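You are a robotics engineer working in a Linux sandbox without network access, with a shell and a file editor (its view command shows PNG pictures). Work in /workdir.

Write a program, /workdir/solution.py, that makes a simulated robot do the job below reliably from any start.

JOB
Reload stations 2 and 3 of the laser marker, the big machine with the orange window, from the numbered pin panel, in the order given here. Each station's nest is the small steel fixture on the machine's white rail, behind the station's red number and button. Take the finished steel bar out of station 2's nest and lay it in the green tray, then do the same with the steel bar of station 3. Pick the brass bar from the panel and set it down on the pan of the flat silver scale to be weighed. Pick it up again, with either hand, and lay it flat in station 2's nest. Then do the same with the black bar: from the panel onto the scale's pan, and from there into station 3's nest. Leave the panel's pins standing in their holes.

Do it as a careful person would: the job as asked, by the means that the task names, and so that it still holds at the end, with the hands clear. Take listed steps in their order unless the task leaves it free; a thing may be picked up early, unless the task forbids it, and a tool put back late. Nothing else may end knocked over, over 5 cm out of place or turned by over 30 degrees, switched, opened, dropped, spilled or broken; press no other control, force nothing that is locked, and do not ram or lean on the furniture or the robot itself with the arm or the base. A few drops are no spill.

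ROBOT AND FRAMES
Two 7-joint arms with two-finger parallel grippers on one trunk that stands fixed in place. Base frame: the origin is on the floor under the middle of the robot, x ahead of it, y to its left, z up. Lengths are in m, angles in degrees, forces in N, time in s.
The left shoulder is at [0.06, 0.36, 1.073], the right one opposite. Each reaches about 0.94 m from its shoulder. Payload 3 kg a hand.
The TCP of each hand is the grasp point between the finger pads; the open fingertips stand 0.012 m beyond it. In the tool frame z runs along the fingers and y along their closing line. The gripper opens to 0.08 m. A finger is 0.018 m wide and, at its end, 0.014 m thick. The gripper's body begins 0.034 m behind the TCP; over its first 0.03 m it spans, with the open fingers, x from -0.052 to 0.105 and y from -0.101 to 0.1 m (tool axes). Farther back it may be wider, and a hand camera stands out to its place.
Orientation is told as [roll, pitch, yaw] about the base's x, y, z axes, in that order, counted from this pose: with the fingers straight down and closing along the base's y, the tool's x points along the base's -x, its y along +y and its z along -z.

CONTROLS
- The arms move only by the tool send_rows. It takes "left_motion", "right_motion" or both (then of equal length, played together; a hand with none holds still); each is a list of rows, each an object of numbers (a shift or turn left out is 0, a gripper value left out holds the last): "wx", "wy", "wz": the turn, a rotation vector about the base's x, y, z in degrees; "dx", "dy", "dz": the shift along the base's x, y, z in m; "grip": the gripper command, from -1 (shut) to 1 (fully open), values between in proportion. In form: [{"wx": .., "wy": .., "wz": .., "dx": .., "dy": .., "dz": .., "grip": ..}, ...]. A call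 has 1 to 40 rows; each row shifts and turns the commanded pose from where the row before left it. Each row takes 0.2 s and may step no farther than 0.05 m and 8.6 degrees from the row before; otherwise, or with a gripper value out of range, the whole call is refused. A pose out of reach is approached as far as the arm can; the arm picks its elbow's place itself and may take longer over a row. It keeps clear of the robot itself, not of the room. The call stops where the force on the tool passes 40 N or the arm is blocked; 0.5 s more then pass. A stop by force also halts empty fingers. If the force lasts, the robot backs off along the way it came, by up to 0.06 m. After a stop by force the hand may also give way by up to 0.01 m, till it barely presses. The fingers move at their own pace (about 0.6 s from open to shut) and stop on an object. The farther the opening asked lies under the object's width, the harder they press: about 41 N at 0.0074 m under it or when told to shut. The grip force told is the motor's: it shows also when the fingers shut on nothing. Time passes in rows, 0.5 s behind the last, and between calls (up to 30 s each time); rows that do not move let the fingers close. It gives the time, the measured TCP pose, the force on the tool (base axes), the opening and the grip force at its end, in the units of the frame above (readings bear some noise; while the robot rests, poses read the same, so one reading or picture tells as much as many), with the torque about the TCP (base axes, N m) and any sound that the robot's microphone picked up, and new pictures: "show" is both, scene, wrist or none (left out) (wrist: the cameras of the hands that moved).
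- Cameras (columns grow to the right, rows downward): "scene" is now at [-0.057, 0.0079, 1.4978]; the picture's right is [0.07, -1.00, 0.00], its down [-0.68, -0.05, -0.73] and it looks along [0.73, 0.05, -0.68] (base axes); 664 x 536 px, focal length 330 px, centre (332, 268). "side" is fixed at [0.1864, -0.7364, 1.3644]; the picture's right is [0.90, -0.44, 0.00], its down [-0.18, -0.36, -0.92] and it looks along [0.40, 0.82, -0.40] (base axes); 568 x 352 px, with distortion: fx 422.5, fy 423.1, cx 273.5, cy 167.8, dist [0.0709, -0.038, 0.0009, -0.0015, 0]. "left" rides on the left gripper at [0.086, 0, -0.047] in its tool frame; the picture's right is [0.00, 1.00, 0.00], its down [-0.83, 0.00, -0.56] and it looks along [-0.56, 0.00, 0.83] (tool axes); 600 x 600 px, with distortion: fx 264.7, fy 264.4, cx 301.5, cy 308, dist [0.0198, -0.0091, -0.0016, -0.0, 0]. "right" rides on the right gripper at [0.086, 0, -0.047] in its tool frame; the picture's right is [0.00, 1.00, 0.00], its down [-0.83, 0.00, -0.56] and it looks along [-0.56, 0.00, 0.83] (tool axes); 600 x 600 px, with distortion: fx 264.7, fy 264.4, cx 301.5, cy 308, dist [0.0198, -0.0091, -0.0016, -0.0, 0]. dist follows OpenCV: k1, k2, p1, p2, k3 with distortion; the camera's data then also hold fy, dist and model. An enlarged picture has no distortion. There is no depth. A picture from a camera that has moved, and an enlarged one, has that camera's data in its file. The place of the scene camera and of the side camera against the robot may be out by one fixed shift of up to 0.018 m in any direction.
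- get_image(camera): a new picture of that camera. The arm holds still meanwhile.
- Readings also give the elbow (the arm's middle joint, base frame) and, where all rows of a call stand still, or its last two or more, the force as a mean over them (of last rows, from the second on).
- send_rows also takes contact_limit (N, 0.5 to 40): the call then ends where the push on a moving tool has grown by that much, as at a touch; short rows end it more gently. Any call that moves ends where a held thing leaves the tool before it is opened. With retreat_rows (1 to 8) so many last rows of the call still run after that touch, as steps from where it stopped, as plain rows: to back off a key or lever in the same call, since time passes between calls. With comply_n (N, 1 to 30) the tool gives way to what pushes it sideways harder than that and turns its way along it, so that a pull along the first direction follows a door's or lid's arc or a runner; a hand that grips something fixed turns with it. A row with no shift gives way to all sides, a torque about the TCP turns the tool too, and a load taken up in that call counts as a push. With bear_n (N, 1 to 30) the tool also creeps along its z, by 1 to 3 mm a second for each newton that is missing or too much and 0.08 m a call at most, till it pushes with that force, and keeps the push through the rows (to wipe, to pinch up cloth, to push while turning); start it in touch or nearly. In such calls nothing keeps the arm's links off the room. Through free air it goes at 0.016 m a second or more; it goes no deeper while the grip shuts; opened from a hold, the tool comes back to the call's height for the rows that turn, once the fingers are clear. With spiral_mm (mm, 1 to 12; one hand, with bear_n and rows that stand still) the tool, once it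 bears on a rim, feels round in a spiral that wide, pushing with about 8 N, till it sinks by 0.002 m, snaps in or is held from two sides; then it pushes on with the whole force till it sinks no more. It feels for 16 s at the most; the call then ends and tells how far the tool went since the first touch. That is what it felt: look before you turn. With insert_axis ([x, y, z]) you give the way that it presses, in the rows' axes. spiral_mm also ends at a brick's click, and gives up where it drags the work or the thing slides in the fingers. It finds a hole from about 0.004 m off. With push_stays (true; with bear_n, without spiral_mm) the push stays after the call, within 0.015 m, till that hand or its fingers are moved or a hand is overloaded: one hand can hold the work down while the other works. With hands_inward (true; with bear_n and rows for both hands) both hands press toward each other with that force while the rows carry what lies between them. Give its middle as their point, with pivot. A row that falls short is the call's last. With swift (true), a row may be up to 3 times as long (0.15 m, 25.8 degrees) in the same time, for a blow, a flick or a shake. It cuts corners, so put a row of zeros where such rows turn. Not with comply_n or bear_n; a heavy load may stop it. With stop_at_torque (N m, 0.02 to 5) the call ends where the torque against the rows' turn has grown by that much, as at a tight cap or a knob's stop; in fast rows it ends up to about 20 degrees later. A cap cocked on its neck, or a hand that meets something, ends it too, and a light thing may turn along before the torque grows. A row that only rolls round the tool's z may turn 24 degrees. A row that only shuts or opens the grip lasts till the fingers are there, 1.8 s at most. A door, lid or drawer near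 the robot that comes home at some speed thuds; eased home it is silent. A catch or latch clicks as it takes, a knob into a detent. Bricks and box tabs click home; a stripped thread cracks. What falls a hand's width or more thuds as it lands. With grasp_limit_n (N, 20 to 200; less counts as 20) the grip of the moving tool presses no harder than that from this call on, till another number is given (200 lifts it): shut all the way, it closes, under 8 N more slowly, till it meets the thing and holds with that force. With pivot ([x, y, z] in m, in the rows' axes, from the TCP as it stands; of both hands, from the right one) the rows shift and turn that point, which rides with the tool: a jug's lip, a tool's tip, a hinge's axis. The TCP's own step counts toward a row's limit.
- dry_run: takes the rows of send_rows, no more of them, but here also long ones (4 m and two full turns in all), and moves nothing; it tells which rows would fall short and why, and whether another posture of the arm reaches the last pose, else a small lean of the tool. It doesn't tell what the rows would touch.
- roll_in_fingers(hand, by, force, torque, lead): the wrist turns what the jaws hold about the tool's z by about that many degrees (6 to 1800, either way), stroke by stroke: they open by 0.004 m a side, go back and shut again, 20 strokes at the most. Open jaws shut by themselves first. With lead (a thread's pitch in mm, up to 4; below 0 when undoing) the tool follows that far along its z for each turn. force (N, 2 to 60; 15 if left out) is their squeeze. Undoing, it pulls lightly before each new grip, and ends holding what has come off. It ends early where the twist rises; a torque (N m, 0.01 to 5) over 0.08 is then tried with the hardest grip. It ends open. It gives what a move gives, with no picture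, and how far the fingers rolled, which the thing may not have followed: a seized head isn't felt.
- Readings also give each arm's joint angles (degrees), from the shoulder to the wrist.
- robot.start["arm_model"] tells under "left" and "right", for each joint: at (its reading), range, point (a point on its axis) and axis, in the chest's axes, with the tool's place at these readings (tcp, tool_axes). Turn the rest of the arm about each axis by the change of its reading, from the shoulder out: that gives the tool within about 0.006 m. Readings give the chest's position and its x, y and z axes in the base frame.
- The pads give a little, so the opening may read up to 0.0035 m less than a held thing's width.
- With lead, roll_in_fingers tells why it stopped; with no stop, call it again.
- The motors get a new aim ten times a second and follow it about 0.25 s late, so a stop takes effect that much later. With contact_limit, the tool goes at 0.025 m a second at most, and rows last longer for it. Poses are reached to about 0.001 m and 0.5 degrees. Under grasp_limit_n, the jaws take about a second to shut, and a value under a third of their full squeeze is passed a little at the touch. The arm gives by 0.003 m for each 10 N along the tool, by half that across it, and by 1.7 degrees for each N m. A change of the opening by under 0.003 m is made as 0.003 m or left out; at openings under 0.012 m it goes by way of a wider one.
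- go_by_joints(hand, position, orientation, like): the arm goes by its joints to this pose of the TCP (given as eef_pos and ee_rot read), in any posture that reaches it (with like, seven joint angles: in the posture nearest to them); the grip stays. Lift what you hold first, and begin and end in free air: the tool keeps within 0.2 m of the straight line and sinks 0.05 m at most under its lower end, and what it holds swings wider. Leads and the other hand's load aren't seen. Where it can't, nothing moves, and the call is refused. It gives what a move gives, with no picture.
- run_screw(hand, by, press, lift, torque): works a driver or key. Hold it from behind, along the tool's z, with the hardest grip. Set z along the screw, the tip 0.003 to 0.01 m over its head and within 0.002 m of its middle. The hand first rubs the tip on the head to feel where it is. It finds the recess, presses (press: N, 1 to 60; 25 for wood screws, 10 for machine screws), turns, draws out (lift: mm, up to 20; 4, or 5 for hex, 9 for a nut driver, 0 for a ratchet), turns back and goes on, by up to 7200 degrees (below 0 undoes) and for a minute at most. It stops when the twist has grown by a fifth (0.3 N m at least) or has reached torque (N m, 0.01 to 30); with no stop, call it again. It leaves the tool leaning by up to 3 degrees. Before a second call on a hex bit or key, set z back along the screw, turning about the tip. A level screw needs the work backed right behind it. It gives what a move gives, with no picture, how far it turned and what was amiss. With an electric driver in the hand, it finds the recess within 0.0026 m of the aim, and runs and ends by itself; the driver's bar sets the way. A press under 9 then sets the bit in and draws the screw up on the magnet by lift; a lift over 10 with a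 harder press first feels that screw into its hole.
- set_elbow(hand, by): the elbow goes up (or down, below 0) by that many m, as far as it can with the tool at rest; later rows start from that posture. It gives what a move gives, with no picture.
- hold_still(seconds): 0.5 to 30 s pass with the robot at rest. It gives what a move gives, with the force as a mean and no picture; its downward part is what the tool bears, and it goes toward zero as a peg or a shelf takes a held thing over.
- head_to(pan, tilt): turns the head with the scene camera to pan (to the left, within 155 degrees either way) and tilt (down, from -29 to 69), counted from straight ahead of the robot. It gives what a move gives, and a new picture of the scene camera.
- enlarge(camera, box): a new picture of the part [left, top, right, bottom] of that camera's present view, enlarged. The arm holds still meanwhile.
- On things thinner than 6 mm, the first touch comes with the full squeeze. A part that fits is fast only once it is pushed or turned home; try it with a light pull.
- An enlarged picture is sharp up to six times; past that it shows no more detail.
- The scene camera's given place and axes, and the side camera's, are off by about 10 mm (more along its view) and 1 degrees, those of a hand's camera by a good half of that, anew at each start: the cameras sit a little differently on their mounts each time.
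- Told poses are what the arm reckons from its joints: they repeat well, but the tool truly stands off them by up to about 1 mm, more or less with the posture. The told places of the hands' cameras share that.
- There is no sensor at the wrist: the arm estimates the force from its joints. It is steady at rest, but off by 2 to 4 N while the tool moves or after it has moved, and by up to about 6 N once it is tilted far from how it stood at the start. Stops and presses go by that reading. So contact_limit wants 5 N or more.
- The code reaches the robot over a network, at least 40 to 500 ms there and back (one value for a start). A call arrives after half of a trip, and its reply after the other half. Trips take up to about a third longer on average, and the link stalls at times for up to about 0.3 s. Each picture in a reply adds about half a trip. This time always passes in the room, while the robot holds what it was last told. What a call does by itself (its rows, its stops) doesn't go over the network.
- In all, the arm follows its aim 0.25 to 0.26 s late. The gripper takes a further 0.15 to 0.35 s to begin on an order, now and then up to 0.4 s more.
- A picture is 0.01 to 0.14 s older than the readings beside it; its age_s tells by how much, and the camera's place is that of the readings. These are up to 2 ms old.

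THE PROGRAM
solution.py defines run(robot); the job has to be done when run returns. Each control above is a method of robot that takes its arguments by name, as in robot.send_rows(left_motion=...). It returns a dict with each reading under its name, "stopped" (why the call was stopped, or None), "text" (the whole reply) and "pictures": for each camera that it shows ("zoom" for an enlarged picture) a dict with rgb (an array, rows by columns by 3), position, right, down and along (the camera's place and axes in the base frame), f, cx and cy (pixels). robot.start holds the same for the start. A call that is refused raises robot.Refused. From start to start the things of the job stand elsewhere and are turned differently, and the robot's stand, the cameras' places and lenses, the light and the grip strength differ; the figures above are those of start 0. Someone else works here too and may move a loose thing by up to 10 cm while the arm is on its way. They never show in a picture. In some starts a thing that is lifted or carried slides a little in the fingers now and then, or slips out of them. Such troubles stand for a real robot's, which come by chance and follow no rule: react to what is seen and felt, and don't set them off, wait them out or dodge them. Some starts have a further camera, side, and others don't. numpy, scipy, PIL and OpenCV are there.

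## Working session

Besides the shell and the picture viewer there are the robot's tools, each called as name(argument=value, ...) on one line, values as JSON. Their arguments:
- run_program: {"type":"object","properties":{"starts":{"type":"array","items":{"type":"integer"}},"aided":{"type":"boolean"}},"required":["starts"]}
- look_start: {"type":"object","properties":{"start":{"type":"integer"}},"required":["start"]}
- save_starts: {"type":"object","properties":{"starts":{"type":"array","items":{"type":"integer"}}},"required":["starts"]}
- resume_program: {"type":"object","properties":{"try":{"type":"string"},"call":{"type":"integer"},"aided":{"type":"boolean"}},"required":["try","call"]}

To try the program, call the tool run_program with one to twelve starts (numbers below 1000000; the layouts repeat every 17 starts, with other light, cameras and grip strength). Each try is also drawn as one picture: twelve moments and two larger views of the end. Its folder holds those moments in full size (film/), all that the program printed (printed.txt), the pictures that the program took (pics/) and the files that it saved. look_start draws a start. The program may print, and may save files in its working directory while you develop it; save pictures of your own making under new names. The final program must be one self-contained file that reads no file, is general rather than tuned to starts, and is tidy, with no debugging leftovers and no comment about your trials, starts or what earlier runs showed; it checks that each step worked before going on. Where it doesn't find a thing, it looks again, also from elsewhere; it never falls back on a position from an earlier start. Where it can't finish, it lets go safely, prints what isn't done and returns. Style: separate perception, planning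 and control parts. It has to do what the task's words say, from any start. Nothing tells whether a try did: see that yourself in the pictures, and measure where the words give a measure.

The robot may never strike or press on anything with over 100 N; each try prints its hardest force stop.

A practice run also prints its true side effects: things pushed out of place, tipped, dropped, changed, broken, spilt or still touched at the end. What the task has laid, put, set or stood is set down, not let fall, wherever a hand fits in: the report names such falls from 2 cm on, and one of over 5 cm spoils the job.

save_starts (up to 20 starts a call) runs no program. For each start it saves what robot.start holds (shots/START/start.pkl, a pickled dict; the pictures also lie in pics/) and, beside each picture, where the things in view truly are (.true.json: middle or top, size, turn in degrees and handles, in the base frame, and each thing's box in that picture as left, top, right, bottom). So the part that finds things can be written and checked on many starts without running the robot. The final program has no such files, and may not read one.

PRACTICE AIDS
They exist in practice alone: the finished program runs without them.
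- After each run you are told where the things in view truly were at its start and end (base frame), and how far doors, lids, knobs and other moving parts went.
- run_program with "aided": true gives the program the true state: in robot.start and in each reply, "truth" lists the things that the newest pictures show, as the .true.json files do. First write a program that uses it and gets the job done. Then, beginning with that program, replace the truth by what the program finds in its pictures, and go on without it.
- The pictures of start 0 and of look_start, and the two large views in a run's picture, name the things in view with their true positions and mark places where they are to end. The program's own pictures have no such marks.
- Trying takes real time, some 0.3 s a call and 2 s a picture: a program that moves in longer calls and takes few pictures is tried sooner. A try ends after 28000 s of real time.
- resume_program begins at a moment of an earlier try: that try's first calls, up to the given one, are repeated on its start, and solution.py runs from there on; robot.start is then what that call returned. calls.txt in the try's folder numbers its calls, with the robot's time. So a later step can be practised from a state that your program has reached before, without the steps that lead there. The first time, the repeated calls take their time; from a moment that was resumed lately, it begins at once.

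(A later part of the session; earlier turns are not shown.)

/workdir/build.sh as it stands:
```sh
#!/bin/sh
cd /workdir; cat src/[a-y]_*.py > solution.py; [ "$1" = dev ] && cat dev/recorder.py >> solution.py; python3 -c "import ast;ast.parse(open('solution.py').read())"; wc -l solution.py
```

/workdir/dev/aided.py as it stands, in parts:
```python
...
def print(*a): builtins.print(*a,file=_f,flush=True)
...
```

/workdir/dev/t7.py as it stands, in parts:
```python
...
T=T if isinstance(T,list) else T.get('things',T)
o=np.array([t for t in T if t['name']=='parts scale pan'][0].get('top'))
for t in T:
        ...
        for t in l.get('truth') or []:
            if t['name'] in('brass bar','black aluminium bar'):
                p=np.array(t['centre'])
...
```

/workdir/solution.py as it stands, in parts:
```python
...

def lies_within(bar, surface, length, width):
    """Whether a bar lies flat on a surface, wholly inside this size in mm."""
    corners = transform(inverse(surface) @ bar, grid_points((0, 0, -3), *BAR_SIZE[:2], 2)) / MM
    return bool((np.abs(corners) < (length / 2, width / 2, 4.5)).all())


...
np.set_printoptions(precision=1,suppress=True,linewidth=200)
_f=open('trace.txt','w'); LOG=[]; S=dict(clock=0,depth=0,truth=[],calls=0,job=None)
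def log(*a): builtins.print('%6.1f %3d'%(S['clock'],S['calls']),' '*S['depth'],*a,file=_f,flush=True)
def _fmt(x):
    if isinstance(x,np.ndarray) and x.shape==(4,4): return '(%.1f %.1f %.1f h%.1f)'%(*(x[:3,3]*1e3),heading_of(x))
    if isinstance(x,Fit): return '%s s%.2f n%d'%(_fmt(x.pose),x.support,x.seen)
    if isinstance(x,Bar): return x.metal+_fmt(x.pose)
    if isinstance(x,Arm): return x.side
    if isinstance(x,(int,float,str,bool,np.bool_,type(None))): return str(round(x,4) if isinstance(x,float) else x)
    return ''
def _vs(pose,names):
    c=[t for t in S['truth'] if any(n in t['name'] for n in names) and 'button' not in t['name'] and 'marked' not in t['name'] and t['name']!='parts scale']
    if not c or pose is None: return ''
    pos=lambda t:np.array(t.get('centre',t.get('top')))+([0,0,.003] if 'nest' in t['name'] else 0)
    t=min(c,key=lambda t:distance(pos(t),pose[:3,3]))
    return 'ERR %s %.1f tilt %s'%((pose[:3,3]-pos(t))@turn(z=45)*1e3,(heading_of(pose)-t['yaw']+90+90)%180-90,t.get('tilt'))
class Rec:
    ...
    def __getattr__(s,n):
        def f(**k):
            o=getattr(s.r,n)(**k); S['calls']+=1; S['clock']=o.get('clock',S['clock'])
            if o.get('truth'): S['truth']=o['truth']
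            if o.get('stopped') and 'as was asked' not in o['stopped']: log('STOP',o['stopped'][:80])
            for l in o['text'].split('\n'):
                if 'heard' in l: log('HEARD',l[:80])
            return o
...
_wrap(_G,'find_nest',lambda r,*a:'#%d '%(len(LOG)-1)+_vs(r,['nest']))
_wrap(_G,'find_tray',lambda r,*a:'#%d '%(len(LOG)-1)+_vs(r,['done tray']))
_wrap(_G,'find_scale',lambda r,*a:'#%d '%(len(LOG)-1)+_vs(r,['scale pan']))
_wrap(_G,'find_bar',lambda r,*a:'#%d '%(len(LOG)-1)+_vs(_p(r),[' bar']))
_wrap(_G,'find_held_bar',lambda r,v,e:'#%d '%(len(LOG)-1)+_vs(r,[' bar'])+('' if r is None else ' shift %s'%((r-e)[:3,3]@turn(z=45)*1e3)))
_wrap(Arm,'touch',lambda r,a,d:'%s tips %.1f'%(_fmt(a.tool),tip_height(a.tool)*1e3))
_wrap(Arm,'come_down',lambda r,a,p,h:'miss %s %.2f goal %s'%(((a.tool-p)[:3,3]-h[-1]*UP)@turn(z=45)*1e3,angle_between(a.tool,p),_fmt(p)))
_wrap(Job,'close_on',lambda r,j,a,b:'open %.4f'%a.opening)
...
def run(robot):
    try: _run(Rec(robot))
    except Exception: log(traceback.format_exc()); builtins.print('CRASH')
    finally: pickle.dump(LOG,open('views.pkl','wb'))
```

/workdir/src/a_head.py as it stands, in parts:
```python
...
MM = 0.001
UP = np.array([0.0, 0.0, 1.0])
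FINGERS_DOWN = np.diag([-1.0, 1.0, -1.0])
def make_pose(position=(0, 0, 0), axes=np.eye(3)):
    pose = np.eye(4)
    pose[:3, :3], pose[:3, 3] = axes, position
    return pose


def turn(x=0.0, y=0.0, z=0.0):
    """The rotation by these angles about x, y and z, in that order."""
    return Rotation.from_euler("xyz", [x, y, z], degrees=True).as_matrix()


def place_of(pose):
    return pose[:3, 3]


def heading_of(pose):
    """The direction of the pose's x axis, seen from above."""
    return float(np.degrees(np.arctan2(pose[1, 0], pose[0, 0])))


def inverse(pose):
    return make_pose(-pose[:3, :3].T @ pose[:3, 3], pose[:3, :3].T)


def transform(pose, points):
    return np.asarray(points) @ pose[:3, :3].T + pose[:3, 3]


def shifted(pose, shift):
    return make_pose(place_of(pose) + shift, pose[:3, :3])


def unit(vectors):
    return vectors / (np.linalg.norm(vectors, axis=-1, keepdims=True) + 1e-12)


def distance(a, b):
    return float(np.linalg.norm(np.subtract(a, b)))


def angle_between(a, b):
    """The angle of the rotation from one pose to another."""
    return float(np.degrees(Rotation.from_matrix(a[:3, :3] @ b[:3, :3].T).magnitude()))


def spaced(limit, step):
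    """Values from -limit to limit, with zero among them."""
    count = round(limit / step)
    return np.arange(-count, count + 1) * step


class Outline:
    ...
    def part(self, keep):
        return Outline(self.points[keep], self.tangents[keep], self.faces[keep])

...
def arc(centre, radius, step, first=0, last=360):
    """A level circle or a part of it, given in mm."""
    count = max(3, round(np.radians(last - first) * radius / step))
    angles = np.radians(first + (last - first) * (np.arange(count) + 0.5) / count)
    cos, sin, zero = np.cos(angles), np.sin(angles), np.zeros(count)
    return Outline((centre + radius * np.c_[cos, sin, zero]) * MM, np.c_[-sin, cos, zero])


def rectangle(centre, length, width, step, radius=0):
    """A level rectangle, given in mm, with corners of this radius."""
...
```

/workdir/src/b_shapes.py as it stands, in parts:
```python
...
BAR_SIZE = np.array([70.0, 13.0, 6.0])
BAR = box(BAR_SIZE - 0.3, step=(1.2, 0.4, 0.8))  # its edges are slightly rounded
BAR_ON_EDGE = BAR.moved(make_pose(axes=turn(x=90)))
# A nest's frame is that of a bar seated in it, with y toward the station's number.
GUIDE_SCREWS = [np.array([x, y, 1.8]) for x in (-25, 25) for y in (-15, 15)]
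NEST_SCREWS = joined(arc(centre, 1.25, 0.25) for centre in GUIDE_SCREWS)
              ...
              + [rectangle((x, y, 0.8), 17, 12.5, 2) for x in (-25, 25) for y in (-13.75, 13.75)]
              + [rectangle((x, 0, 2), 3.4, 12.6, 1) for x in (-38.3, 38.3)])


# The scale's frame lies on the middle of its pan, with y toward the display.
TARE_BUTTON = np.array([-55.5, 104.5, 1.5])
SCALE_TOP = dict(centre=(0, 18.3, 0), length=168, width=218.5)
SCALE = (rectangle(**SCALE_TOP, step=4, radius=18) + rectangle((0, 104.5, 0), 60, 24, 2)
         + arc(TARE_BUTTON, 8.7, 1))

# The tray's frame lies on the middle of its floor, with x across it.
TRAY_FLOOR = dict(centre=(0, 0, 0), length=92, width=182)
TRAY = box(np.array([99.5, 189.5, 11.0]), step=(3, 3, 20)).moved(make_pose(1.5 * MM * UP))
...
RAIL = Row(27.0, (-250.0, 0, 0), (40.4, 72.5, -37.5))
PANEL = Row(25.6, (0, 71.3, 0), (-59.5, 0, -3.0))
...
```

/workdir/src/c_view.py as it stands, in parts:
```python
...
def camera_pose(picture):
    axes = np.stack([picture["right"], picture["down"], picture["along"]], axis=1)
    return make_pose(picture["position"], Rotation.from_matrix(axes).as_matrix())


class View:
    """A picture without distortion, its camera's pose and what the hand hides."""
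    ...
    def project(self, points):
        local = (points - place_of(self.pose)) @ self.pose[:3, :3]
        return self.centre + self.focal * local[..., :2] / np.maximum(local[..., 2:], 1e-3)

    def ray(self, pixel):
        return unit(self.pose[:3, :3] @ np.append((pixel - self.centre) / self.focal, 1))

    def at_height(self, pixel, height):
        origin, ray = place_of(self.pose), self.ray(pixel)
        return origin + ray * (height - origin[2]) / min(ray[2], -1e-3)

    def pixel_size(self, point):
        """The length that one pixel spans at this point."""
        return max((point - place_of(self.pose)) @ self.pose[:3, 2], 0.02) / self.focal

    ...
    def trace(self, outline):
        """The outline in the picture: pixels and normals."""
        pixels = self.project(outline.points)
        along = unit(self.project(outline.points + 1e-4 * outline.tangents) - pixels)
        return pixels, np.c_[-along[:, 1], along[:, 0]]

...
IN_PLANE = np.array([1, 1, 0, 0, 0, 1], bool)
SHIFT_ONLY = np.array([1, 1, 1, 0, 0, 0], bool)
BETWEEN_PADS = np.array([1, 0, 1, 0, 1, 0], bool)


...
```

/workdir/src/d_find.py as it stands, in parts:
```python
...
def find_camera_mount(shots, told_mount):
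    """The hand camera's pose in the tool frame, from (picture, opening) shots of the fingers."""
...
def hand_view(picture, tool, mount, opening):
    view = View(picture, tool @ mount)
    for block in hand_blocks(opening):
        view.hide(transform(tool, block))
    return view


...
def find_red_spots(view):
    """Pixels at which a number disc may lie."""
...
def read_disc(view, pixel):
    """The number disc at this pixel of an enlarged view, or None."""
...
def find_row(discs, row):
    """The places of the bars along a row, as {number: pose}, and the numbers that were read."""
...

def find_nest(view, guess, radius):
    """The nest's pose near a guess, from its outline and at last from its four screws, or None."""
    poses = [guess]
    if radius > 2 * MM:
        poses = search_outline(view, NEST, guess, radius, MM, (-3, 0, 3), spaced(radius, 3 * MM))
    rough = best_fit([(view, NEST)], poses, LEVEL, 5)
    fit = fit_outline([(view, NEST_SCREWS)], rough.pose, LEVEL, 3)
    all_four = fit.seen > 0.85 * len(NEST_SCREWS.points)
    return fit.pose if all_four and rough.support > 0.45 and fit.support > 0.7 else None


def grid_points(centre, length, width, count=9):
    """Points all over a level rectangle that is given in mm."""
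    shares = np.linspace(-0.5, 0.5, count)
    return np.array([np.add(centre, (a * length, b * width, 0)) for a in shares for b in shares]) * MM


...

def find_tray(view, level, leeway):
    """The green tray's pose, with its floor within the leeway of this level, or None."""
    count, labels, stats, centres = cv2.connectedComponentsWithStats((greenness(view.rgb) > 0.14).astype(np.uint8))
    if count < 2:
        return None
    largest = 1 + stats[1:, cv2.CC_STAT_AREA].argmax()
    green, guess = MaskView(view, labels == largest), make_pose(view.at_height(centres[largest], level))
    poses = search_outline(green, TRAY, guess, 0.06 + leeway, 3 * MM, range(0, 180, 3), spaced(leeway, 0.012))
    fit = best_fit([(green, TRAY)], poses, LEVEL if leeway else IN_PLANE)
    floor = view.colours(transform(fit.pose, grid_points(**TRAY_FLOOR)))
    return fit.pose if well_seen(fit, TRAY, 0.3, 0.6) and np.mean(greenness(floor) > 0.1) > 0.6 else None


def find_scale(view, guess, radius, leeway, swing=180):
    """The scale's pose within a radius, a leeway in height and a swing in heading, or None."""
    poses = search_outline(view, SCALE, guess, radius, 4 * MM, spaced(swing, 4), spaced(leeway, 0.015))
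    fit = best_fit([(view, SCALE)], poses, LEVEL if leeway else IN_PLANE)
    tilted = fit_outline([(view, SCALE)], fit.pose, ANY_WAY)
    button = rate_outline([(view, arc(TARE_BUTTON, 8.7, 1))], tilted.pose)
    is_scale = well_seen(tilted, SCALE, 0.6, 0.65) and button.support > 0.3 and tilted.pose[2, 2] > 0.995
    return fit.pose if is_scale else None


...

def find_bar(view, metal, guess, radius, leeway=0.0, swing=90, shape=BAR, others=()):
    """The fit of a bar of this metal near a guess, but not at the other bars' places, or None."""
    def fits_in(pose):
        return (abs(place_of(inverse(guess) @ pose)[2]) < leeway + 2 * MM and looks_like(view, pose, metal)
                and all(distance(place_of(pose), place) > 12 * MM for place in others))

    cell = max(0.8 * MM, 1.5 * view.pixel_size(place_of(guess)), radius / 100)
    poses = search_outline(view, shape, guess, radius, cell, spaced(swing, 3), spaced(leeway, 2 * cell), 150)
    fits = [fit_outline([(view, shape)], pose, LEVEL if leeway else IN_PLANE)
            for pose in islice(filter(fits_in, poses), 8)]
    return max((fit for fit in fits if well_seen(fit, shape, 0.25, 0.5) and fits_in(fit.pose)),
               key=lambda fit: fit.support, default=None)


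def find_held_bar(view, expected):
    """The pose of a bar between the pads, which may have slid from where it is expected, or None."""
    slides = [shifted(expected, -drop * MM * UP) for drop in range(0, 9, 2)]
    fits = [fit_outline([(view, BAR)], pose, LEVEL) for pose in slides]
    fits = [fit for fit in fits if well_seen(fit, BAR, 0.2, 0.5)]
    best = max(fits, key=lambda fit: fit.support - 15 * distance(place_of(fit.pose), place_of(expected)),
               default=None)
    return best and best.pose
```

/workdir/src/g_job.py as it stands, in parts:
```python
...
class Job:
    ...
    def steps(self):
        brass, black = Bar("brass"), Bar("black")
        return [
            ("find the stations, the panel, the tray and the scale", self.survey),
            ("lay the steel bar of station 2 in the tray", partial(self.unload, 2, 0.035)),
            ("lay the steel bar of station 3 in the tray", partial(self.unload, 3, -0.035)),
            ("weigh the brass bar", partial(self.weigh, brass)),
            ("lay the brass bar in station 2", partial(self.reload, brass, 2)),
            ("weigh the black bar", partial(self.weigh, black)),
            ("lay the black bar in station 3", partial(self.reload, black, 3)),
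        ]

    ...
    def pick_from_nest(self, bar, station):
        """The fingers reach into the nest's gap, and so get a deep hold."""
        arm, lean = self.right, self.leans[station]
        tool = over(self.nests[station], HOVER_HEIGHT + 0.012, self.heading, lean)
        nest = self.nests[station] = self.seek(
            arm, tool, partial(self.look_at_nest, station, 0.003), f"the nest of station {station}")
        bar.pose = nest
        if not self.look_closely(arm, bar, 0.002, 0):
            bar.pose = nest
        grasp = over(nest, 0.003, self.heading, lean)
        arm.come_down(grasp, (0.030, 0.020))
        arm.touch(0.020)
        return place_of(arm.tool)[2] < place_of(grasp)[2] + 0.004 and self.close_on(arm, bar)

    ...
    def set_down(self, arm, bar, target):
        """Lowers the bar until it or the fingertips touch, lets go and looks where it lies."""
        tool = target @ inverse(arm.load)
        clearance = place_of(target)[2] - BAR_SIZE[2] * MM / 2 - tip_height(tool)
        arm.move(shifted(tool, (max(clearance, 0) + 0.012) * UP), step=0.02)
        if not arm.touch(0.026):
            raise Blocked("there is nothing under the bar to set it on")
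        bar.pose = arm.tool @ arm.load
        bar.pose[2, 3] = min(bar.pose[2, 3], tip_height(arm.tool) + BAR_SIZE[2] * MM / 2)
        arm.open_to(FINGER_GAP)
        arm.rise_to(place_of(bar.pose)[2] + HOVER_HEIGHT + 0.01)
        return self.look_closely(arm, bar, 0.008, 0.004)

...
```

View /workdir/runs/010_start4/film.png

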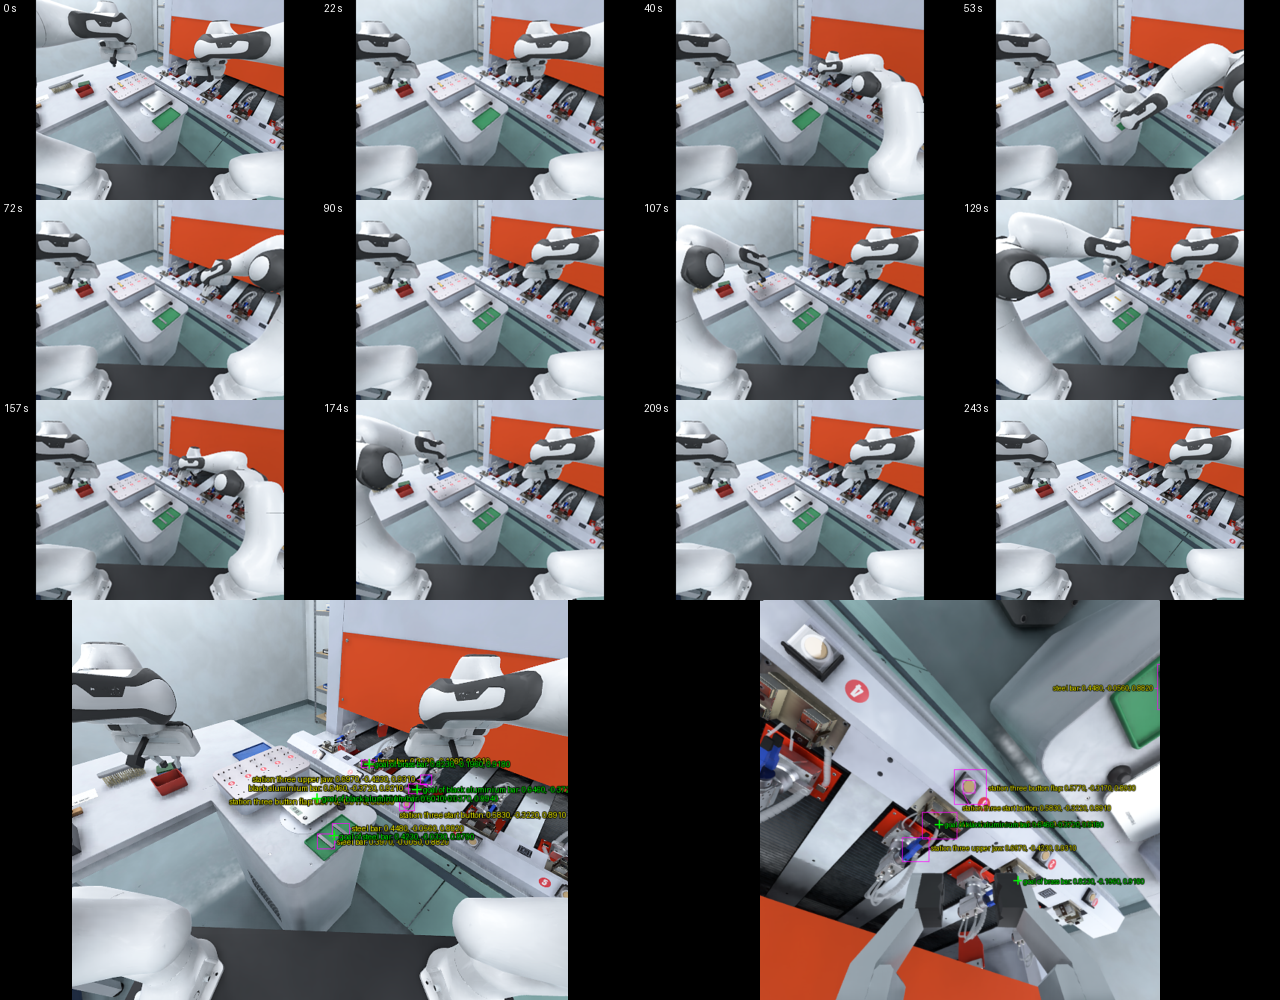

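```bash
cd /workdir && cp -r src /tmp/src_v1 && cat > src/e_plan.py <<'EOF'
# ----------------------------------------------------------------------------
# Planning
# ----------------------------------------------------------------------------

FINGER_GAP = 0.025      # the opening with which the fingers go down beside a bar
LOOK_HEIGHT = 0.10      # of the TCP over a thing, for a wide look
HOVER_HEIGHT = 0.035    # of the TCP over a thing, for a close look
CARRY_HEIGHT = 0.045    # of the TCP over the highest place on the way
GRIP_HEIGHT = 0.003     # of the TCP over a bar's middle, where there is room under the bar
LEANS = (0, 4, 8, 12, 16)

# Where the hands wait, and from where they look over the work area: hand, TCP, heading.
REST = {"left": (0.46, 0.45, 1.14), "right": (0.52, -0.33, 1.12)}
SURVEY = [
    ("left", (0.58, 0.30, 1.18), 0),
    ("right", (0.64, -0.28, 1.18), 0),
    ("right", (0.48, 0.00, 1.18), 0),
    ("left", (0.50, 0.20, 1.18), 45),
    ("right", (0.58, -0.18, 1.20), 45),
    ("right", (0.50, -0.40, 1.18), -20),
    ("left", (0.56, 0.45, 1.18), -20),
    ("left", (0.60, 0.10, 1.20), 0),
    ("right", (0.45, -0.12, 1.16), 20),
]

# From where a hand looks at a thing, in turn: shifts along the hand's heading, to its left and up.
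OUTLOOKS = np.array([(0, 0, 0), (0, 0.03, 0.03), (-0.03, 0, 0.06), (-0.04, 0.06, 0.10), (0, -0.02, 0.12)])

# Where in its frame a nest is aimed at, in turn, until the bar goes in.
NEST_AIMS = np.array([(0, 0, 0), (0, 0, 0), (0, 0.8, 0), (0, -0.8, 0), (1.3, 0, 0), (-1.3, 0, 0)]) * MM


def hand_pose(position, heading, lean=0.0):
    """Fingers down and closing across the heading, with their tips leaning toward it."""
    return make_pose(position, turn(y=-lean, z=heading) @ FINGERS_DOWN)


def nearest_heading(pose, heading):
    """Of a bar's two headings, the one that is nearer to this."""
    return heading + (heading_of(pose) - heading + 90) % 180 - 90


def facing(pose, heading):
    """A level pose, turned round if that brings it nearer to this heading."""
    return make_pose(place_of(pose), turn(z=nearest_heading(pose, heading)))


def over(pose, height, heading, lean):
    """The hand at this height over a bar's pose, ready to close on it."""
    return hand_pose(place_of(pose) + height * UP, nearest_heading(pose, heading), lean)


def outlooks(tool):
    axes = turn(z=heading_of(tool) + 180)
    return [shifted(tool, axes @ shift) for shift in OUTLOOKS]


def tip_height(tool):
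    """The height of the lowest corner of the fingertips."""
    return height_of(tool) + (np.array([(9, 0, 12), (-9, 0, 12)]) @ tool[2, :3]).min() * MM


def with_tips_at(tool, height):
    return shifted(tool, (height - tip_height(tool)) * UP)


def holding_at(spot, tool, load):
    """The pose of the hand that brings its load level onto a spot, with the least turn."""
    return facing(spot, heading_of(tool @ load)) @ inverse(load)


def grip_spot(bar, buttons):
    """The spot of a bar, nearest to its middle, beside which the fingers miss each (place, radius)."""
    tips = np.array([(x, side * y, 0) for x in (-9, 0, 9) for y in (6, 13, 20, 27) for side in (-1, 1)]) * MM
    for along in sorted(spaced(0.028, 0.004), key=abs):
        spot = bar @ make_pose((along, 0, 0))
        if all(np.linalg.norm((transform(spot, tips) - place)[:, :2], axis=1).min() > radius + 4 * MM
               for place, radius in buttons):
            return spot
    return None


def lying_on(surface, y=0.0):
    """The pose of a bar that lies on a surface, along its x axis."""
    return surface @ make_pose((0, y, HALF_HEIGHT))


def lies_within(bar, surface, length, width, **_):
    """Whether a bar lies flat on a surface, wholly inside this size in mm."""
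    corners = transform(inverse(surface) @ bar, grid_points((0, 0, -3), *BAR_SIZE[:2], 2)) / MM
    return bool((np.abs(corners) < (length / 2, width / 2, 4.5)).all())


EOF
cat > src/f_control.py <<'EOF'
# ----------------------------------------------------------------------------
# Control
# ----------------------------------------------------------------------------

TOUCH_FORCE = 6     # N, at which a hand that feels its way stops
GUARD_FORCE = 12    # N, at which a hand stops that expects to meet nothing


class Trouble(Exception):
    """A step can't be done."""


class Mishap(Trouble):
    """A step went wrong, and may be tried again."""


class Slipped(Mishap):
    """The bar has left the fingers at this pose."""

    def __init__(self, pose):
        super().__init__("the bar slipped out of the fingers")
        self.pose = pose


def rows_for(start, end, step=0.035):
    shift = place_of(end) - place_of(start)
    twist = Rotation.from_matrix(end[:3, :3] @ start[:3, :3].T).as_rotvec(degrees=True)
    count = max(1, int(np.ceil(max(np.linalg.norm(shift) / step, np.linalg.norm(twist) / 8))))
    return count * [dict(zip(("dx", "dy", "dz", "wx", "wy", "wz"), (np.r_[shift, twist] / count).tolist()))]


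class Arm:
    """One arm with its gripper and its camera."""

    def __init__(self, robot, side):
        self.robot, self.side = robot, side
        self.read(robot.start)
        self.aim = self.tool    # the commanded pose, from which rows are counted
        self.mount = None       # the camera's pose in the tool frame
        self.load = None        # the held bar's pose in the tool frame

    def read(self, reply):
        self.tool = make_pose(reply[f"{self.side}_eef_pos"], turn(*reply[f"{self.side}_ee_rot"]) @ FINGERS_DOWN)
        self.opening = reply[f"{self.side}_opening"]

    def send(self, rows, **limits):
        """Plays the rows and tells whether they were stopped by a force."""
        stopped = None
        while rows and not stopped:
            reply = self.robot.send_rows(**{f"{self.side}_motion": rows[:40]}, **limits)
            self.read(reply)
            rows, stopped = rows[40:], reply["stopped"]
        if stopped:
            self.aim = self.tool
        if self.load is not None and (self.opening < 0.003 or "left the tool" in (stopped or "")):
            load, self.load = self.load, None
            raise Slipped(self.tool @ load)
        return bool(stopped)

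    def move(self, pose, step=0.035, exact=False, **limits):
        """Goes straight to a pose. An exact move also makes up for the present lag of the arm."""
        for from_tool in (exact, True):
            rows = rows_for(self.tool if from_tool else self.aim, pose, step)
            self.aim = pose
            if self.send(rows, **limits):
                raise Mishap("the hand met something")
            if distance(place_of(self.tool), place_of(pose)) < 0.004 and angle_between(self.tool, pose) < 3:
                return
        self.aim = self.tool
        raise Mishap("the hand can't reach its aim")

    def rise_to(self, height):
        if height_of(self.aim) < height - 0.5 * MM:
            self.move(at_height(self.aim, height), step=0.02)

    def travel(self, pose, height):
        """Goes to a pose by a way that runs level, no lower than this height, and gently down from there."""
        self.rise_to(height)
        level = at_height(pose, max(height, height_of(pose)))
        if distance(place_of(level), place_of(self.aim)) > 0.5 * MM or angle_between(level, self.aim) > 0.2:
            self.move(level)
        if height_of(pose) < height:
            self.move(pose, step=0.005, contact_limit=GUARD_FORCE)

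    def come_down(self, pose, heights):
        """Goes down over a pose in stages, each of which mends the miss of the one before."""
        for height in heights:
            self.move(shifted(pose, height * UP), step=0.005, exact=True, contact_limit=GUARD_FORCE)

    def feel_to(self, pose):
        """Goes slowly toward a pose, and tells whether it met something on the way."""
        start, self.aim = self.aim, pose
        return self.send(rows_for(start, pose, MM), contact_limit=TOUCH_FORCE)

    def feel_down_to(self, height):
        return self.feel_to(at_height(self.aim, height))

    def open_to(self, opening):
        self.load = None
        self.send([{"grip": opening / 0.04 - 1}])

    def can_reach(self, pose):
        reply = self.robot.dry_run(**{f"{self.side}_motion": rows_for(self.aim, pose)})
        return "fall short" not in reply["text"]

    def picture(self, box):
        return self.robot.enlarge(camera=self.side, box=[int(edge) for edge in box])["pictures"]["zoom"]

    def look(self, point=None, span=0.0):
        """The hand camera's whole view, or its part that spans this much around a point."""
        camera = self.robot.start["pictures"][self.side]
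        size = np.array(np.shape(camera["rgb"])[1::-1])
        box = [0, 0, *size]
        if point is not None:
            whole = View(camera, self.tool @ self.mount)
            half = np.clip(span / whole.pixel_size(point), size.min() / 6, size.min()) // 2
            centre = np.clip(whole.project(point), half, size - half).astype(int)
            box = [*(centre - half), *(centre + half)]
        return hand_view(self.picture(box), self.tool, self.mount, self.opening)

    def calibrate(self):
        """Finds the camera's true place on the hand from the look of the fingers."""
        for swing in (30, -60, 30):
            shots = []
            for opening, box in ((0.08, (70, 140, 530, 600)), (FINGER_GAP, (150, 300, 450, 600))):
                self.open_to(opening)
                shots.append((self.picture(box), self.opening))
            self.mount = find_camera_mount(shots, inverse(self.tool) @ camera_pose(shots[-1][0]))
            if self.mount is not None:
                return
            self.move(make_pose(place_of(self.aim), turn(z=swing) @ self.aim[:3, :3]))
        raise Trouble(f"the {self.side} camera doesn't show the fingers")

    def rest(self):
        self.travel(hand_pose(REST[self.side], 0), REST[self.side][2] - 0.04)


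EOF
cat > src/g_scout.py <<'EOF'
# ----------------------------------------------------------------------------
# Looking around with the hand cameras
# ----------------------------------------------------------------------------

ROAM = 0.13     # how far from its last known place a loose thing is looked for


@dataclass(eq=False)
class Bar:
    """A bar and where it was last seen."""
    metal: str
    pose: np.ndarray
    shape: Outline = BAR
    roam: float = ROAM


class Scout:
    """Takes the cameras to where they see a thing, and keeps what they have found."""

    def __init__(self):
        self.nests, self.slots, self.bars = {}, {}, []
        self.tray = self.scale = None

    @property
    def heading(self):
        """The hands work along the rail, pointing away from the robot."""
        return nearest_heading(self.nests[2], 0)

    def safe_height(self, arm):
        """The left hand works between the panel and the scale, the right one on the machine's side."""
        return height_of(self.slots[1] if arm.side == "left" else self.nests[2]) + CARRY_HEIGHT

    def least_lean(self, arm, pose):
        """The least lean with which a hand can work at a pose."""
        beyond = shifted(pose, turn(z=self.heading) @ (0.03, -0.01, 0))
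        return next((lean for lean in LEANS if arm.can_reach(over(beyond, LOOK_HEIGHT, self.heading, lean))),
                    LEANS[-1])

    def buttons(self):
        """The place and the radius of each button that the fingers have to miss."""
        return ([(transform(self.scale, TARE_BUTTON * MM), TARE_RADIUS * MM)]
                + [(transform(nest, START_BUTTON * MM), START_RADIUS * MM) for nest in self.nests.values()])

    def survey(self, arms):
        """Finds the rail and the panel by their numbers, and the tray and the scale."""
        discs = []
        for side, position, heading in SURVEY:
            arm = arms[side]
            arm.move(hand_pose(position, heading, -15))
            view = arm.look()
            discs += self.read_discs(arm, view)
            arm.rest()
            self.nests, stations_read = find_row(discs, RAIL)
            self.slots, _ = find_row(discs, PANEL)
            if discs:
                level = np.median([disc.place(RAIL)[2] for disc in discs]) - 0.03
                if self.tray is None:
                    self.tray = find_tray(view, level, 0.08)
                if self.scale is None:
                    self.scale = find_scale(view, make_pose(view.at_height(view.centre, level)), 0.3, 0.08)
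            if not self.missing() and {2, 3} <= stations_read:
                return
        if self.missing():
            raise Trouble(f"{self.missing()[0]} is not in sight")

    def missing(self):
        things = {"the rail": self.nests or None, "the panel": self.slots or None,
                  "the tray": self.tray, "the scale": self.scale}
        return [name for name, thing in things.items() if thing is None]

    @staticmethod
    def read_discs(arm, view):
        discs = []
        for spot in find_red_spots(view):
            point = place_of(view.pose) + 0.3 * view.ray(spot)
            close = arm.look(point)
            discs.append(read_disc(close, close.project(point)))
        return [disc for disc in discs if disc]

    def seek(self, arm, tool, find, name):
        """Looks from this pose of the hand, and then from others, until find gives something."""
        for outlook in outlooks(tool):
            if arm.can_reach(outlook):
                arm.travel(outlook, self.safe_height(arm))
                found = find()
                if found is not None:
                    return found
        raise Trouble(f"{name} is not in sight")

    def locate_nest(self, arm, tool, station, radius=0.003):
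        guess = self.nests[station]
        self.nests[station] = self.seek(
            arm, tool, lambda: find_nest(arm.look(place_of(guess), 0.085 + 2 * radius), guess, radius),
            f"the nest of station {station}")
        return self.nests[station]

    def locate_tray(self, arm, tool):
        tray = self.seek(arm, tool, lambda: find_tray(arm.look(), height_of(self.tray), 0.012), "the tray")
        self.tray = facing(tray, heading_of(self.tray))
        return self.tray

    def locate_scale(self, arm, tool):
        self.scale = self.seek(arm, tool, lambda: find_scale(arm.look(), self.scale, ROAM, 0.015, 40), "the scale")
        return self.scale

    def station_of(self, bar):
        """The station in whose nest a bar lies, or None."""
        return next((station for station, nest in self.nests.items()
                     if distance(place_of(bar.pose), place_of(nest)) < 5 * MM
                     and abs(nearest_heading(inverse(nest) @ bar.pose, 0)) < 6), None)

    def sightings(self, arm, bar):
        """What a bar may be, going by one wide view: first at its own level, then wherever it can have fallen."""
        view = arm.look()
        others = [place_of(other.pose) for other in self.bars if other is not bar]
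        lowest, highest = height_of(self.tray) - 0.006, self.safe_height(arm) - CARRY_HEIGHT + 0.008
        searches = [(BAR, height_of(bar.pose), 0)] if height_of(bar.pose) < highest else []
        searches += [(shape, (lowest + highest) / 2, (highest - lowest) / 2) for shape in (BAR, BAR_ON_EDGE)]
        for shape, level, leeway in searches:
            guess = make_pose(place_of(at_height(bar.pose, level)), turn(z=self.heading))
            fit = find_bar(view, bar.metal, guess, bar.roam, leeway, shape=shape, others=others)
            if fit and fit.support > 0.65:
                yield Bar(bar.metal, fit.pose, shape)

    def locate_bar(self, arm, bar, lean):
        """Finds a bar from above, and brings the hand down to a close look that confirms it."""
        def find():
            seen = next(self.sightings(arm, bar), None)
            if seen:
                arm.travel(over(seen.pose, HOVER_HEIGHT, self.heading, lean), self.safe_height(arm))
            return seen if seen and self.look_closely(arm, seen, 0.008, 0.004) else None

        tool = over(bar.pose, LOOK_HEIGHT, self.heading, lean)
        tool = at_height(tool, max(height_of(tool), self.safe_height(arm)))
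        seen = self.seek(arm, tool, find, f"the {bar.metal} bar")
        bar.pose, bar.shape = seen.pose, seen.shape

    @staticmethod
    def look_closely(arm, bar, radius, leeway):
        """Whether a bar is seen near its pose, which is then brought up to date."""
        view = arm.look(place_of(bar.pose), 0.08 + 2 * radius)
        fit = find_bar(view, bar.metal, bar.pose, radius, leeway, swing=9, shape=bar.shape)
        if fit:
            bar.pose = fit.pose
        return bool(fit)

    @staticmethod
    def look_at_load(arm):
        expected = arm.tool @ arm.load
        held = find_held_bar(arm.look(place_of(expected), 0.065), expected)
        if held is not None:
            arm.load = inverse(arm.tool) @ held


EOF
git -C /workdir status >/dev/null 2>&1; rm src/g_job.py; cat > src/h_job.py <<'EOF'
# ----------------------------------------------------------------------------
# The job
# ----------------------------------------------------------------------------

ATTEMPTS = 6


class Job:
    """The steps of the job, each of which takes a bar somewhere and checks that it lies there."""

    def __init__(self, robot):
        self.robot = robot
        self.arms = {side: Arm(robot, side) for side in ("left", "right")}
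        self.left, self.right = self.arms.values()
        self.scout = Scout()
        self.leans = {}     # with which the right hand reaches each station
        self.weighed = None

    def steps(self):
        return [
            ("find the stations, the panel, the tray and the scale", self.survey),
            ("lay the steel bar of station 2 in the tray", partial(self.unload, 2, 0.035)),
            ("lay the steel bar of station 3 in the tray", partial(self.unload, 3, -0.035)),
            ("weigh the brass bar", partial(self.weigh, "brass")),
            ("lay the brass bar in station 2", partial(self.reload, 2)),
            ("weigh the black bar", partial(self.weigh, "black")),
            ("lay the black bar in station 3", partial(self.reload, 3)),
        ]

    def survey(self):
        for arm in self.arms.values():
            arm.calibrate()
        self.scout.survey(self.arms)

    def unload(self, station, offset):
        arm, scout = self.right, self.scout
        lean = self.leans[station] = scout.least_lean(arm, scout.nests[station])
        nest = scout.locate_nest(arm, over(scout.nests[station], LOOK_HEIGHT, scout.heading, lean), station, 0.018)
        bar = Bar("steel", nest)
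        scout.bars.append(bar)
        self.transfer(arm, bar, lean, partial(self.put_in_tray, offset=offset))

    def weigh(self, metal):
        self.right.rest()
        middle = self.scout.slots[3]
        bar = Bar(metal, middle, roam=0.2)
        self.scout.bars.append(bar)
        self.transfer(self.left, bar, self.scout.least_lean(self.left, middle), self.put_on_scale)
        self.left.rest()
        self.robot.hold_still(seconds=2)
        self.weighed = bar

    def reload(self, station):
        self.transfer(self.right, self.weighed, self.leans[station], partial(self.put_in_nest, station=station))

    def transfer(self, arm, bar, lean, put):
        """Picks a bar up and puts it down, and after a mishap starts again from where the bar is."""
        for attempt in range(1, ATTEMPTS + 1):
            try:
                if arm.load is None:
                    self.pick(arm, bar, lean)
                return put(arm, bar)
            except Mishap as mishap:
                if isinstance(mishap, Slipped):
                    bar.pose = facing(mishap.pose, 0)
                if attempt == ATTEMPTS:
                    raise

    def finish(self):
        """Sets down on the pan what a hand still holds, and takes the hands out of the way."""
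        for arm in sorted(self.arms.values(), key=lambda arm: arm.load is not None):
            try:
                if arm.load is not None:
                    self.set_down(arm, lying_on(self.scout.scale))
                arm.rest()
            except (Trouble, self.robot.Refused) as trouble:
                print(f"The {arm.side} hand is not back at rest: {trouble}.")

    # Picking up

    def pick(self, arm, bar, lean):
        scout = self.scout
        if abs(arm.opening - FINGER_GAP) > 0.003:
            arm.open_to(FINGER_GAP)
        if not scout.station_of(bar):
            scout.locate_bar(arm, bar, lean)
        if bar.shape is BAR_ON_EDGE:
            self.tip_over(arm, bar, lean)
            scout.locate_bar(arm, bar, lean)
        station = scout.station_of(bar)
        if station:
            spot = scout.locate_nest(arm, over(scout.nests[station], CARRY_HEIGHT, scout.heading, lean), station)
            bar.pose = spot
            scout.look_closely(arm, bar, 0.002, 0)
        else:
            spot = grip_spot(bar.pose, scout.buttons())
        if spot is None:
            raise Trouble(f"the {bar.metal} bar lies too near a button")
        self.grasp(arm, bar, over(spot, GRIP_HEIGHT, scout.heading, lean))

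    def grasp(self, arm, bar, tool):
        """Feels down beside a bar, to what it lies on or into a nest's gap, and closes the fingers."""
        underside = height_of(bar.pose) - HALF_HEIGHT
        arm.come_down(with_tips_at(tool, underside), (0.016, 0.009))
        touched = arm.feel_down_to(height_of(tool))
        if tip_height(arm.tool) > underside + 0.004:
            raise Mishap(f"the fingers don't get down beside the {bar.metal} bar")
        arm.open_to(0)
        if not 0.009 < arm.opening < 0.015:
            bar.pose = shifted(bar.pose, HOVER_HEIGHT * UP) if self.scout.station_of(bar) else bar.pose
            raise Mishap(f"the fingers have missed the {bar.metal} bar")
        held = at_height(bar.pose, tip_height(arm.tool) + HALF_HEIGHT) if touched else bar.pose
        arm.load = inverse(arm.tool) @ held
        self.scout.look_at_load(arm)

    def tip_over(self, arm, bar, lean):
        """Lays a bar that stands on its edge flat, by a push against its upper part."""
        spot = grip_spot(bar.pose, self.scout.buttons())
        if spot is None:
            raise Trouble(f"the {bar.metal} bar stands too near a button")
        tool = with_tips_at(over(spot, 0, self.scout.heading, lean), height_of(spot) + 0.002)
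        arm.come_down(tool, (0.012,))
        arm.feel_to(tool)
        arm.feel_to(shifted(arm.aim, 0.017 * tool[:3, 1]))
        bar.pose = shifted(bar.pose, 0.0095 * tool[:3, 1] - 0.0035 * UP)

    # Putting down

    def set_down(self, arm, spot):
        """Lowers the load over a spot until it or the fingertips touch, lets go and tells where it lies."""
        tool = holding_at(spot, arm.tool, arm.load)
        tool = with_tips_at(tool, max(tip_height(tool), height_of(spot) - HALF_HEIGHT))
        arm.travel(shifted(tool, 0.012 * UP), self.scout.safe_height(arm))
        if not arm.feel_down_to(height_of(tool) - 0.025):
            raise Mishap("there is nothing under the bar to set it on")
        held = facing(arm.tool @ arm.load, 0)
        arm.open_to(FINGER_GAP)
        return at_height(held, min(height_of(held), tip_height(arm.tool) + HALF_HEIGHT))

    def put_on(self, arm, bar, surface, locate, size, offset=0.0):
        """Sets a bar down on a loose thing, which locate finds, and checks that it lies inside this size."""
        height = self.scout.safe_height(arm)
        tool = at_height(holding_at(lying_on(surface, offset), arm.tool, arm.load), height)
        bar.pose = self.set_down(arm, lying_on(locate(arm, tool), offset))
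        arm.rise_to(height_of(bar.pose) + CARRY_HEIGHT)
        seen = self.scout.look_closely(arm, bar, 0.008, 0.004)
        if not (seen and lies_within(bar.pose, locate(arm, at_height(arm.aim, height)), **size)):
            raise Mishap(f"the {bar.metal} bar doesn't lie where it should")

    def put_in_tray(self, arm, bar, offset):
        self.put_on(arm, bar, self.scout.tray, self.scout.locate_tray, TRAY_FLOOR, offset)

    def put_on_scale(self, arm, bar):
        self.put_on(arm, bar, self.scout.scale, self.scout.locate_scale, PAN)

    def put_in_nest(self, arm, bar, station):
        scout = self.scout
        if abs(place_of(inverse(arm.load))[0]) > 0.0075:
            self.put_on_scale(arm, bar)
            raise Mishap(f"the {bar.metal} bar is not held by its middle")
        for aim in NEST_AIMS:
            ahead = shifted(scout.nests[station], turn(z=scout.heading) @ (0.02, 0, 0))
            tool = at_height(holding_at(ahead, arm.tool, arm.load), height_of(ahead) + HOVER_HEIGHT)
            nest = scout.locate_nest(arm, tool, station)
            scout.look_at_load(arm)
            tool = holding_at(nest @ make_pose(aim), arm.tool, arm.load)
            arm.come_down(tool, (0.022, 0.014, 0.008))
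            if arm.feel_down_to(height_of(tool) - 0.006) and height_of(arm.tool) < height_of(tool) + 0.002:
                break
        else:
            raise Trouble(f"the {bar.metal} bar doesn't go down into the nest of station {station}")
        arm.open_to(FINGER_GAP)
        bar.pose = nest = scout.locate_nest(arm, at_height(arm.aim, scout.safe_height(arm)), station)
        if not (scout.look_closely(arm, bar, 0.002, 0) and lies_within(bar.pose, nest, **SEAT)):
            raise Mishap(f"the {bar.metal} bar is not seated in the nest of station {station}")


def run(robot):
    job = Job(robot)
    steps = job.steps()
    for done, (_, step) in enumerate(steps):
        try:
            step()
        except (Trouble, robot.Refused) as trouble:
            print(f"Stopped: {trouble}. Not done: {'; '.join(name for name, _ in steps[done:])}.")
            break
    job.finish()
EOF
python3 - <<'EOF'
p='/workdir/src/a_head.py'; s=open(p).read()
s=s.replace('''def heading_of(pose):''','''def height_of(pose):
    return float(pose[2, 3])


def heading_of(pose):''')
s=s.replace('''def unit(vectors):''','''def at_height(pose, height):
    return shifted(pose, (height - height_of(pose)) * UP)


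def unit(vectors):''')
open(p,'w').write(s)
p='/workdir/src/b_shapes.py'; s=open(p).read()
s=s.replace('''BAR = box(''','''HALF_HEIGHT = BAR_SIZE[2] * MM / 2
BAR = box(''')
s=s.replace('''GUIDE_SCREWS = [''','''SEAT = dict(length=76, width=15.8)
START_BUTTON, START_RADIUS = np.array([-12.0, 80.0, -30.0]), 24
GUIDE_SCREWS = [''')
s=s.replace('''TARE_BUTTON = np.array([-55.5, 104.5, 1.5])
SCALE_TOP = dict(centre=(0, 18.3, 0), length=168, width=218.5)
SCALE = (rectangle(**SCALE_TOP, step=4, radius=18) + rectangle((0, 104.5, 0), 60, 24, 2)
         + arc(TARE_BUTTON, 8.7, 1))''','''PAN = dict(length=140, width=140)
TARE_BUTTON, TARE_RADIUS = np.array([-55.5, 104.5, 1.5]), 8.7
TARE = arc(TARE_BUTTON, TARE_RADIUS, 1)
SCALE = rectangle((0, 18.3, 0), 168, 218.5, 4, radius=18) + rectangle((0, 104.5, 0), 60, 24, 2) + TARE''')
s=s.replace("TRAY_FLOOR = dict(centre=(0, 0, 0), length=92, width=182)","TRAY_FLOOR = dict(length=92, width=182)")
s=s.replace("for x in (-38.3, 38.3)])\n\n\n","for x in (-38.3, 38.3)])\n\n")
open(p,'w').write(s)
p='/workdir/src/d_find.py'; s=open(p).read()
s=s.replace("grid_points(**TRAY_FLOOR)","grid_points((0, 0, 0), **TRAY_FLOOR)").replace("arc(TARE_BUTTON, 8.7, 1))]","TARE)]")
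s=s.replace("view.at_height(","view.on_level(")
open(p,'w').write(s)
p='/workdir/src/c_view.py'; s=open(p).read()
s=s.replace("def at_height(self","def on_level(self").replace('''SHIFT_ONLY = np.array([1, 1, 1, 0, 0, 0], bool)
BETWEEN_PADS = np.array([1, 0, 1, 0, 1, 0], bool)
''','')
open(p,'w').write(s)
p='/workdir/src/g_scout.py'; s=open(p).read()
s=s.replace("view.at_height(","view.on_level(")
open(p,'w').write(s)
p='/workdir/src/e_plan.py'; s=open(p).read()
s=s.replace("length, width, **_)","length, width)")
open(p,'w').write(s)
EOF
cat > dev/recorder.py <<'EOF'


# ---- development recorder ----
import pickle, time, traceback, builtins
np.set_printoptions(precision=1,suppress=True,linewidth=200)
_f=open('trace.txt','w'); LOG=[]; CALLS=[]; S=dict(clock=0,depth=0,truth=[],calls=0,job=None,seen={})
def log(*a): builtins.print('%6.1f %3d'%(S['clock'],S['calls']),' '*S['depth'],*a,file=_f,flush=True)
def _fmt(x):
    if isinstance(x,np.ndarray) and x.shape==(4,4): return '(%.1f %.1f %.1f h%.1f)'%(*(x[:3,3]*1e3),heading_of(x))
    if isinstance(x,Fit): return '%s s%.2f n%d'%(_fmt(x.pose),x.support,x.seen)
    if isinstance(x,Bar): return x.metal+_fmt(x.pose)
    if isinstance(x,Arm): return x.side
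    if isinstance(x,(int,float,str,bool,np.bool_,type(None))): return str(round(x,4) if isinstance(x,float) else x)
    return ''
def _vs(pose,names):
    c=[t for t in S['truth'] if any(n in t['name'] for n in names) and 'button' not in t['name'] and 'marked' not in t['name'] and t['name']!='parts scale']
    if not c or pose is None: return ''
    pos=lambda t:np.array(t.get('centre',t.get('top')))+([0,0,.003] if 'nest' in t['name'] else 0)
    t=min(c,key=lambda t:distance(pos(t),pose[:3,3]))
    return 'ERR %s %.1f tilt %s'%((pose[:3,3]-pos(t))@turn(z=45)*1e3,(heading_of(pose)-t['yaw']+45)%90-45,t.get('tilt'))
class Rec:
    def __init__(s,r): s.r=r; s.start=r.start; s.Refused=r.Refused
    def __getattr__(s,n):
        def f(**k):
            o=getattr(s.r,n)(**k); S['calls']+=1; S['clock']=o.get('clock',S['clock'])
            if o.get('truth'):
                S['truth']=o['truth']
                for t in o['truth']:
                    if t['name'] in('done tray','parts scale pan','brass bar','black aluminium bar'):
                        p=np.array(t.get('centre',t.get('top'))); q=S['seen'].get(t['name'],p); S['seen'][t['name']]=p
                        if distance(p,q)>(.0015 if 'bar' not in t['name'] else .01) and ('bar' not in t['name'] or abs(p[2]-q[2])<.003 and p[2]<.9): log('MOVED',t['name'],(p-q)@turn(z=45)*1e3,t['yaw'])
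            if o.get('stopped') and 'as was asked' not in o['stopped']: log('STOP',o['stopped'][:80])
            for l in o['text'].split('\n'):
                if 'heard' in l: log('HEARD',l[:80])
            return o
        return f
def _wrap(owner,name,after=None,enter=False):
    fn=owner[name] if isinstance(owner,dict) else getattr(owner,name,None)
    if fn is None: return
    def g(*a,**k):
        args=' '.join(_fmt(x) for x in a).strip()
        if enter: log('>',name,args); S['depth']+=1
        t0=time.process_time()
        try: r=fn(*a,**k)
        except Exception as e:
            if enter: S['depth']-=1
            log('!',name,repr(e)); raise
        if enter: S['depth']-=1; return r
        if a and isinstance(a[0],View): CALLS.append((name,a[0].n,a[1:],{x:('EDGE' if y is BAR_ON_EDGE else 'BAR' if y is BAR else y) for x,y in k.items()},r.pose if isinstance(r,Fit) else r))
        log('-',name,'' if after else args,'=',_fmt(r),after(r,*a) if after else '','cpu%.0f'%(time.process_time()-t0) if time.process_time()-t0>3 else ''); return r
    if isinstance(owner,dict): owner[name]=g
    else: setattr(owner,name,g)
_G=globals(); _p=lambda r:r.pose if isinstance(r,Fit) else r
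_wrap(_G,'find_nest',lambda r,v,*a:'#%d '%v.n+_vs(r,['nest']))
_wrap(_G,'find_tray',lambda r,v,*a:'#%d '%v.n+_vs(r,['done tray']))
_wrap(_G,'find_scale',lambda r,v,*a:'#%d '%v.n+_vs(r,['scale pan']))
_wrap(_G,'find_bar',lambda r,v,*a:'#%d r%g l%.3f '%(v.n,a[2],a[3])+_vs(_p(r),[' bar']))
_wrap(_G,'find_held_bar',lambda r,v,e:'#%d '%v.n+_vs(r,[' bar'])+('' if r is None else ' shift %s'%((r-e)[:3,3]@turn(z=45)*1e3)))
_wrap(Arm,'feel_to',lambda r,a,d:'%s tips %.1f'%(_fmt(a.tool),tip_height(a.tool)*1e3))
_wrap(Arm,'come_down',lambda r,a,p,h:'miss %s %.2f goal %s'%(((a.tool-p)[:3,3]-h[-1]*UP)@turn(z=45)*1e3,angle_between(a.tool,p),_fmt(p)))
_wrap(Scout,'least_lean')
for n in [n for n in vars(Job) if n.split('_')[0] in('survey','unload','weigh','reload','pick','put','finish','tip') and n!='put_on']: _wrap(Job,n,enter=True)
_look=Arm.look
def look(s,*a,**k):
    v=_look(s,*a,**k); v.n=len(LOG)
    LOG.append(dict(png=cv2.imencode('.png',v.rgb,[cv2.IMWRITE_PNG_COMPRESSION,1])[1],f=v.focal,c=v.centre+.5,tool=s.tool,mount=s.mount,open=s.opening,load=s.load,side=s.side,truth=S['truth'],clock=S['clock'])); return v
Arm.look=look
_run=run
def run(robot):
    try: _run(Rec(robot))
    except Exception: log(traceback.format_exc()); builtins.print('CRASH')
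    finally: log('END'); pickle.dump(LOG,open('views.pkl','wb')); pickle.dump(CALLS,open('finds.pkl','wb'))
EOF
cat > dev/odd.py <<'EOF'
"""prints what is unusual in the traces of a run"""
import sys,glob,re,numpy as np
for f in sorted(glob.glob(f'/workdir/runs/{sys.argv[1]}_*/trace.txt'),key=lambda f:int(re.findall(r'start(\d+)',f)[0])):
    L=open(f).read().split('\n'); out=[]; step=''
    for l in L:
        if re.search(r'> (unload|weigh|reload)',l): step=l.split('> ')[1][:11]
        odd=re.search(r' (!|STOP|HEARD|Traceback|tip_over) |MOVED (b|.*\d\d\.)',l) or (' = None #' in l and step)
        m=re.search(r'ERR \[(.*?)\]',l)
        if m and step and np.abs(np.array(m[1].split(),float)).max()>(3.5 if 'scale' in l or 'tray' in l or 'r0.2' in l or 'r0.13' in l else 2): odd=True
        m=re.search(r'shift \[(.*?)\]',l)
        if m and np.abs(np.array(m[1].split(),float)).max()>2: odd=True
        if odd: out.append('   '+step+'|'+re.sub(r'\s+',' ',l)[:150])
    print(f.split('/')[-2],L[-2].split()[:2],'feels',sum('feel_to' in l for l in L),'leans',[l.split('=')[1].strip() for l in L if 'least_lean' in l]); 
    for o in out[:int(sys.argv[2]) if len(sys.argv)>2 else 14]: print(o)
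EOF
./build.sh dev && python3 -m pyflakes solution.py 2>&1 | head; df -h /workdir | tail -1; du -sh runs/010_start3
```

```text
1321 solution.py
python3.13: No module named pyflakes
/dev/vda        252G  3.2G   78G   4% /
66M	runs/010_start3
```

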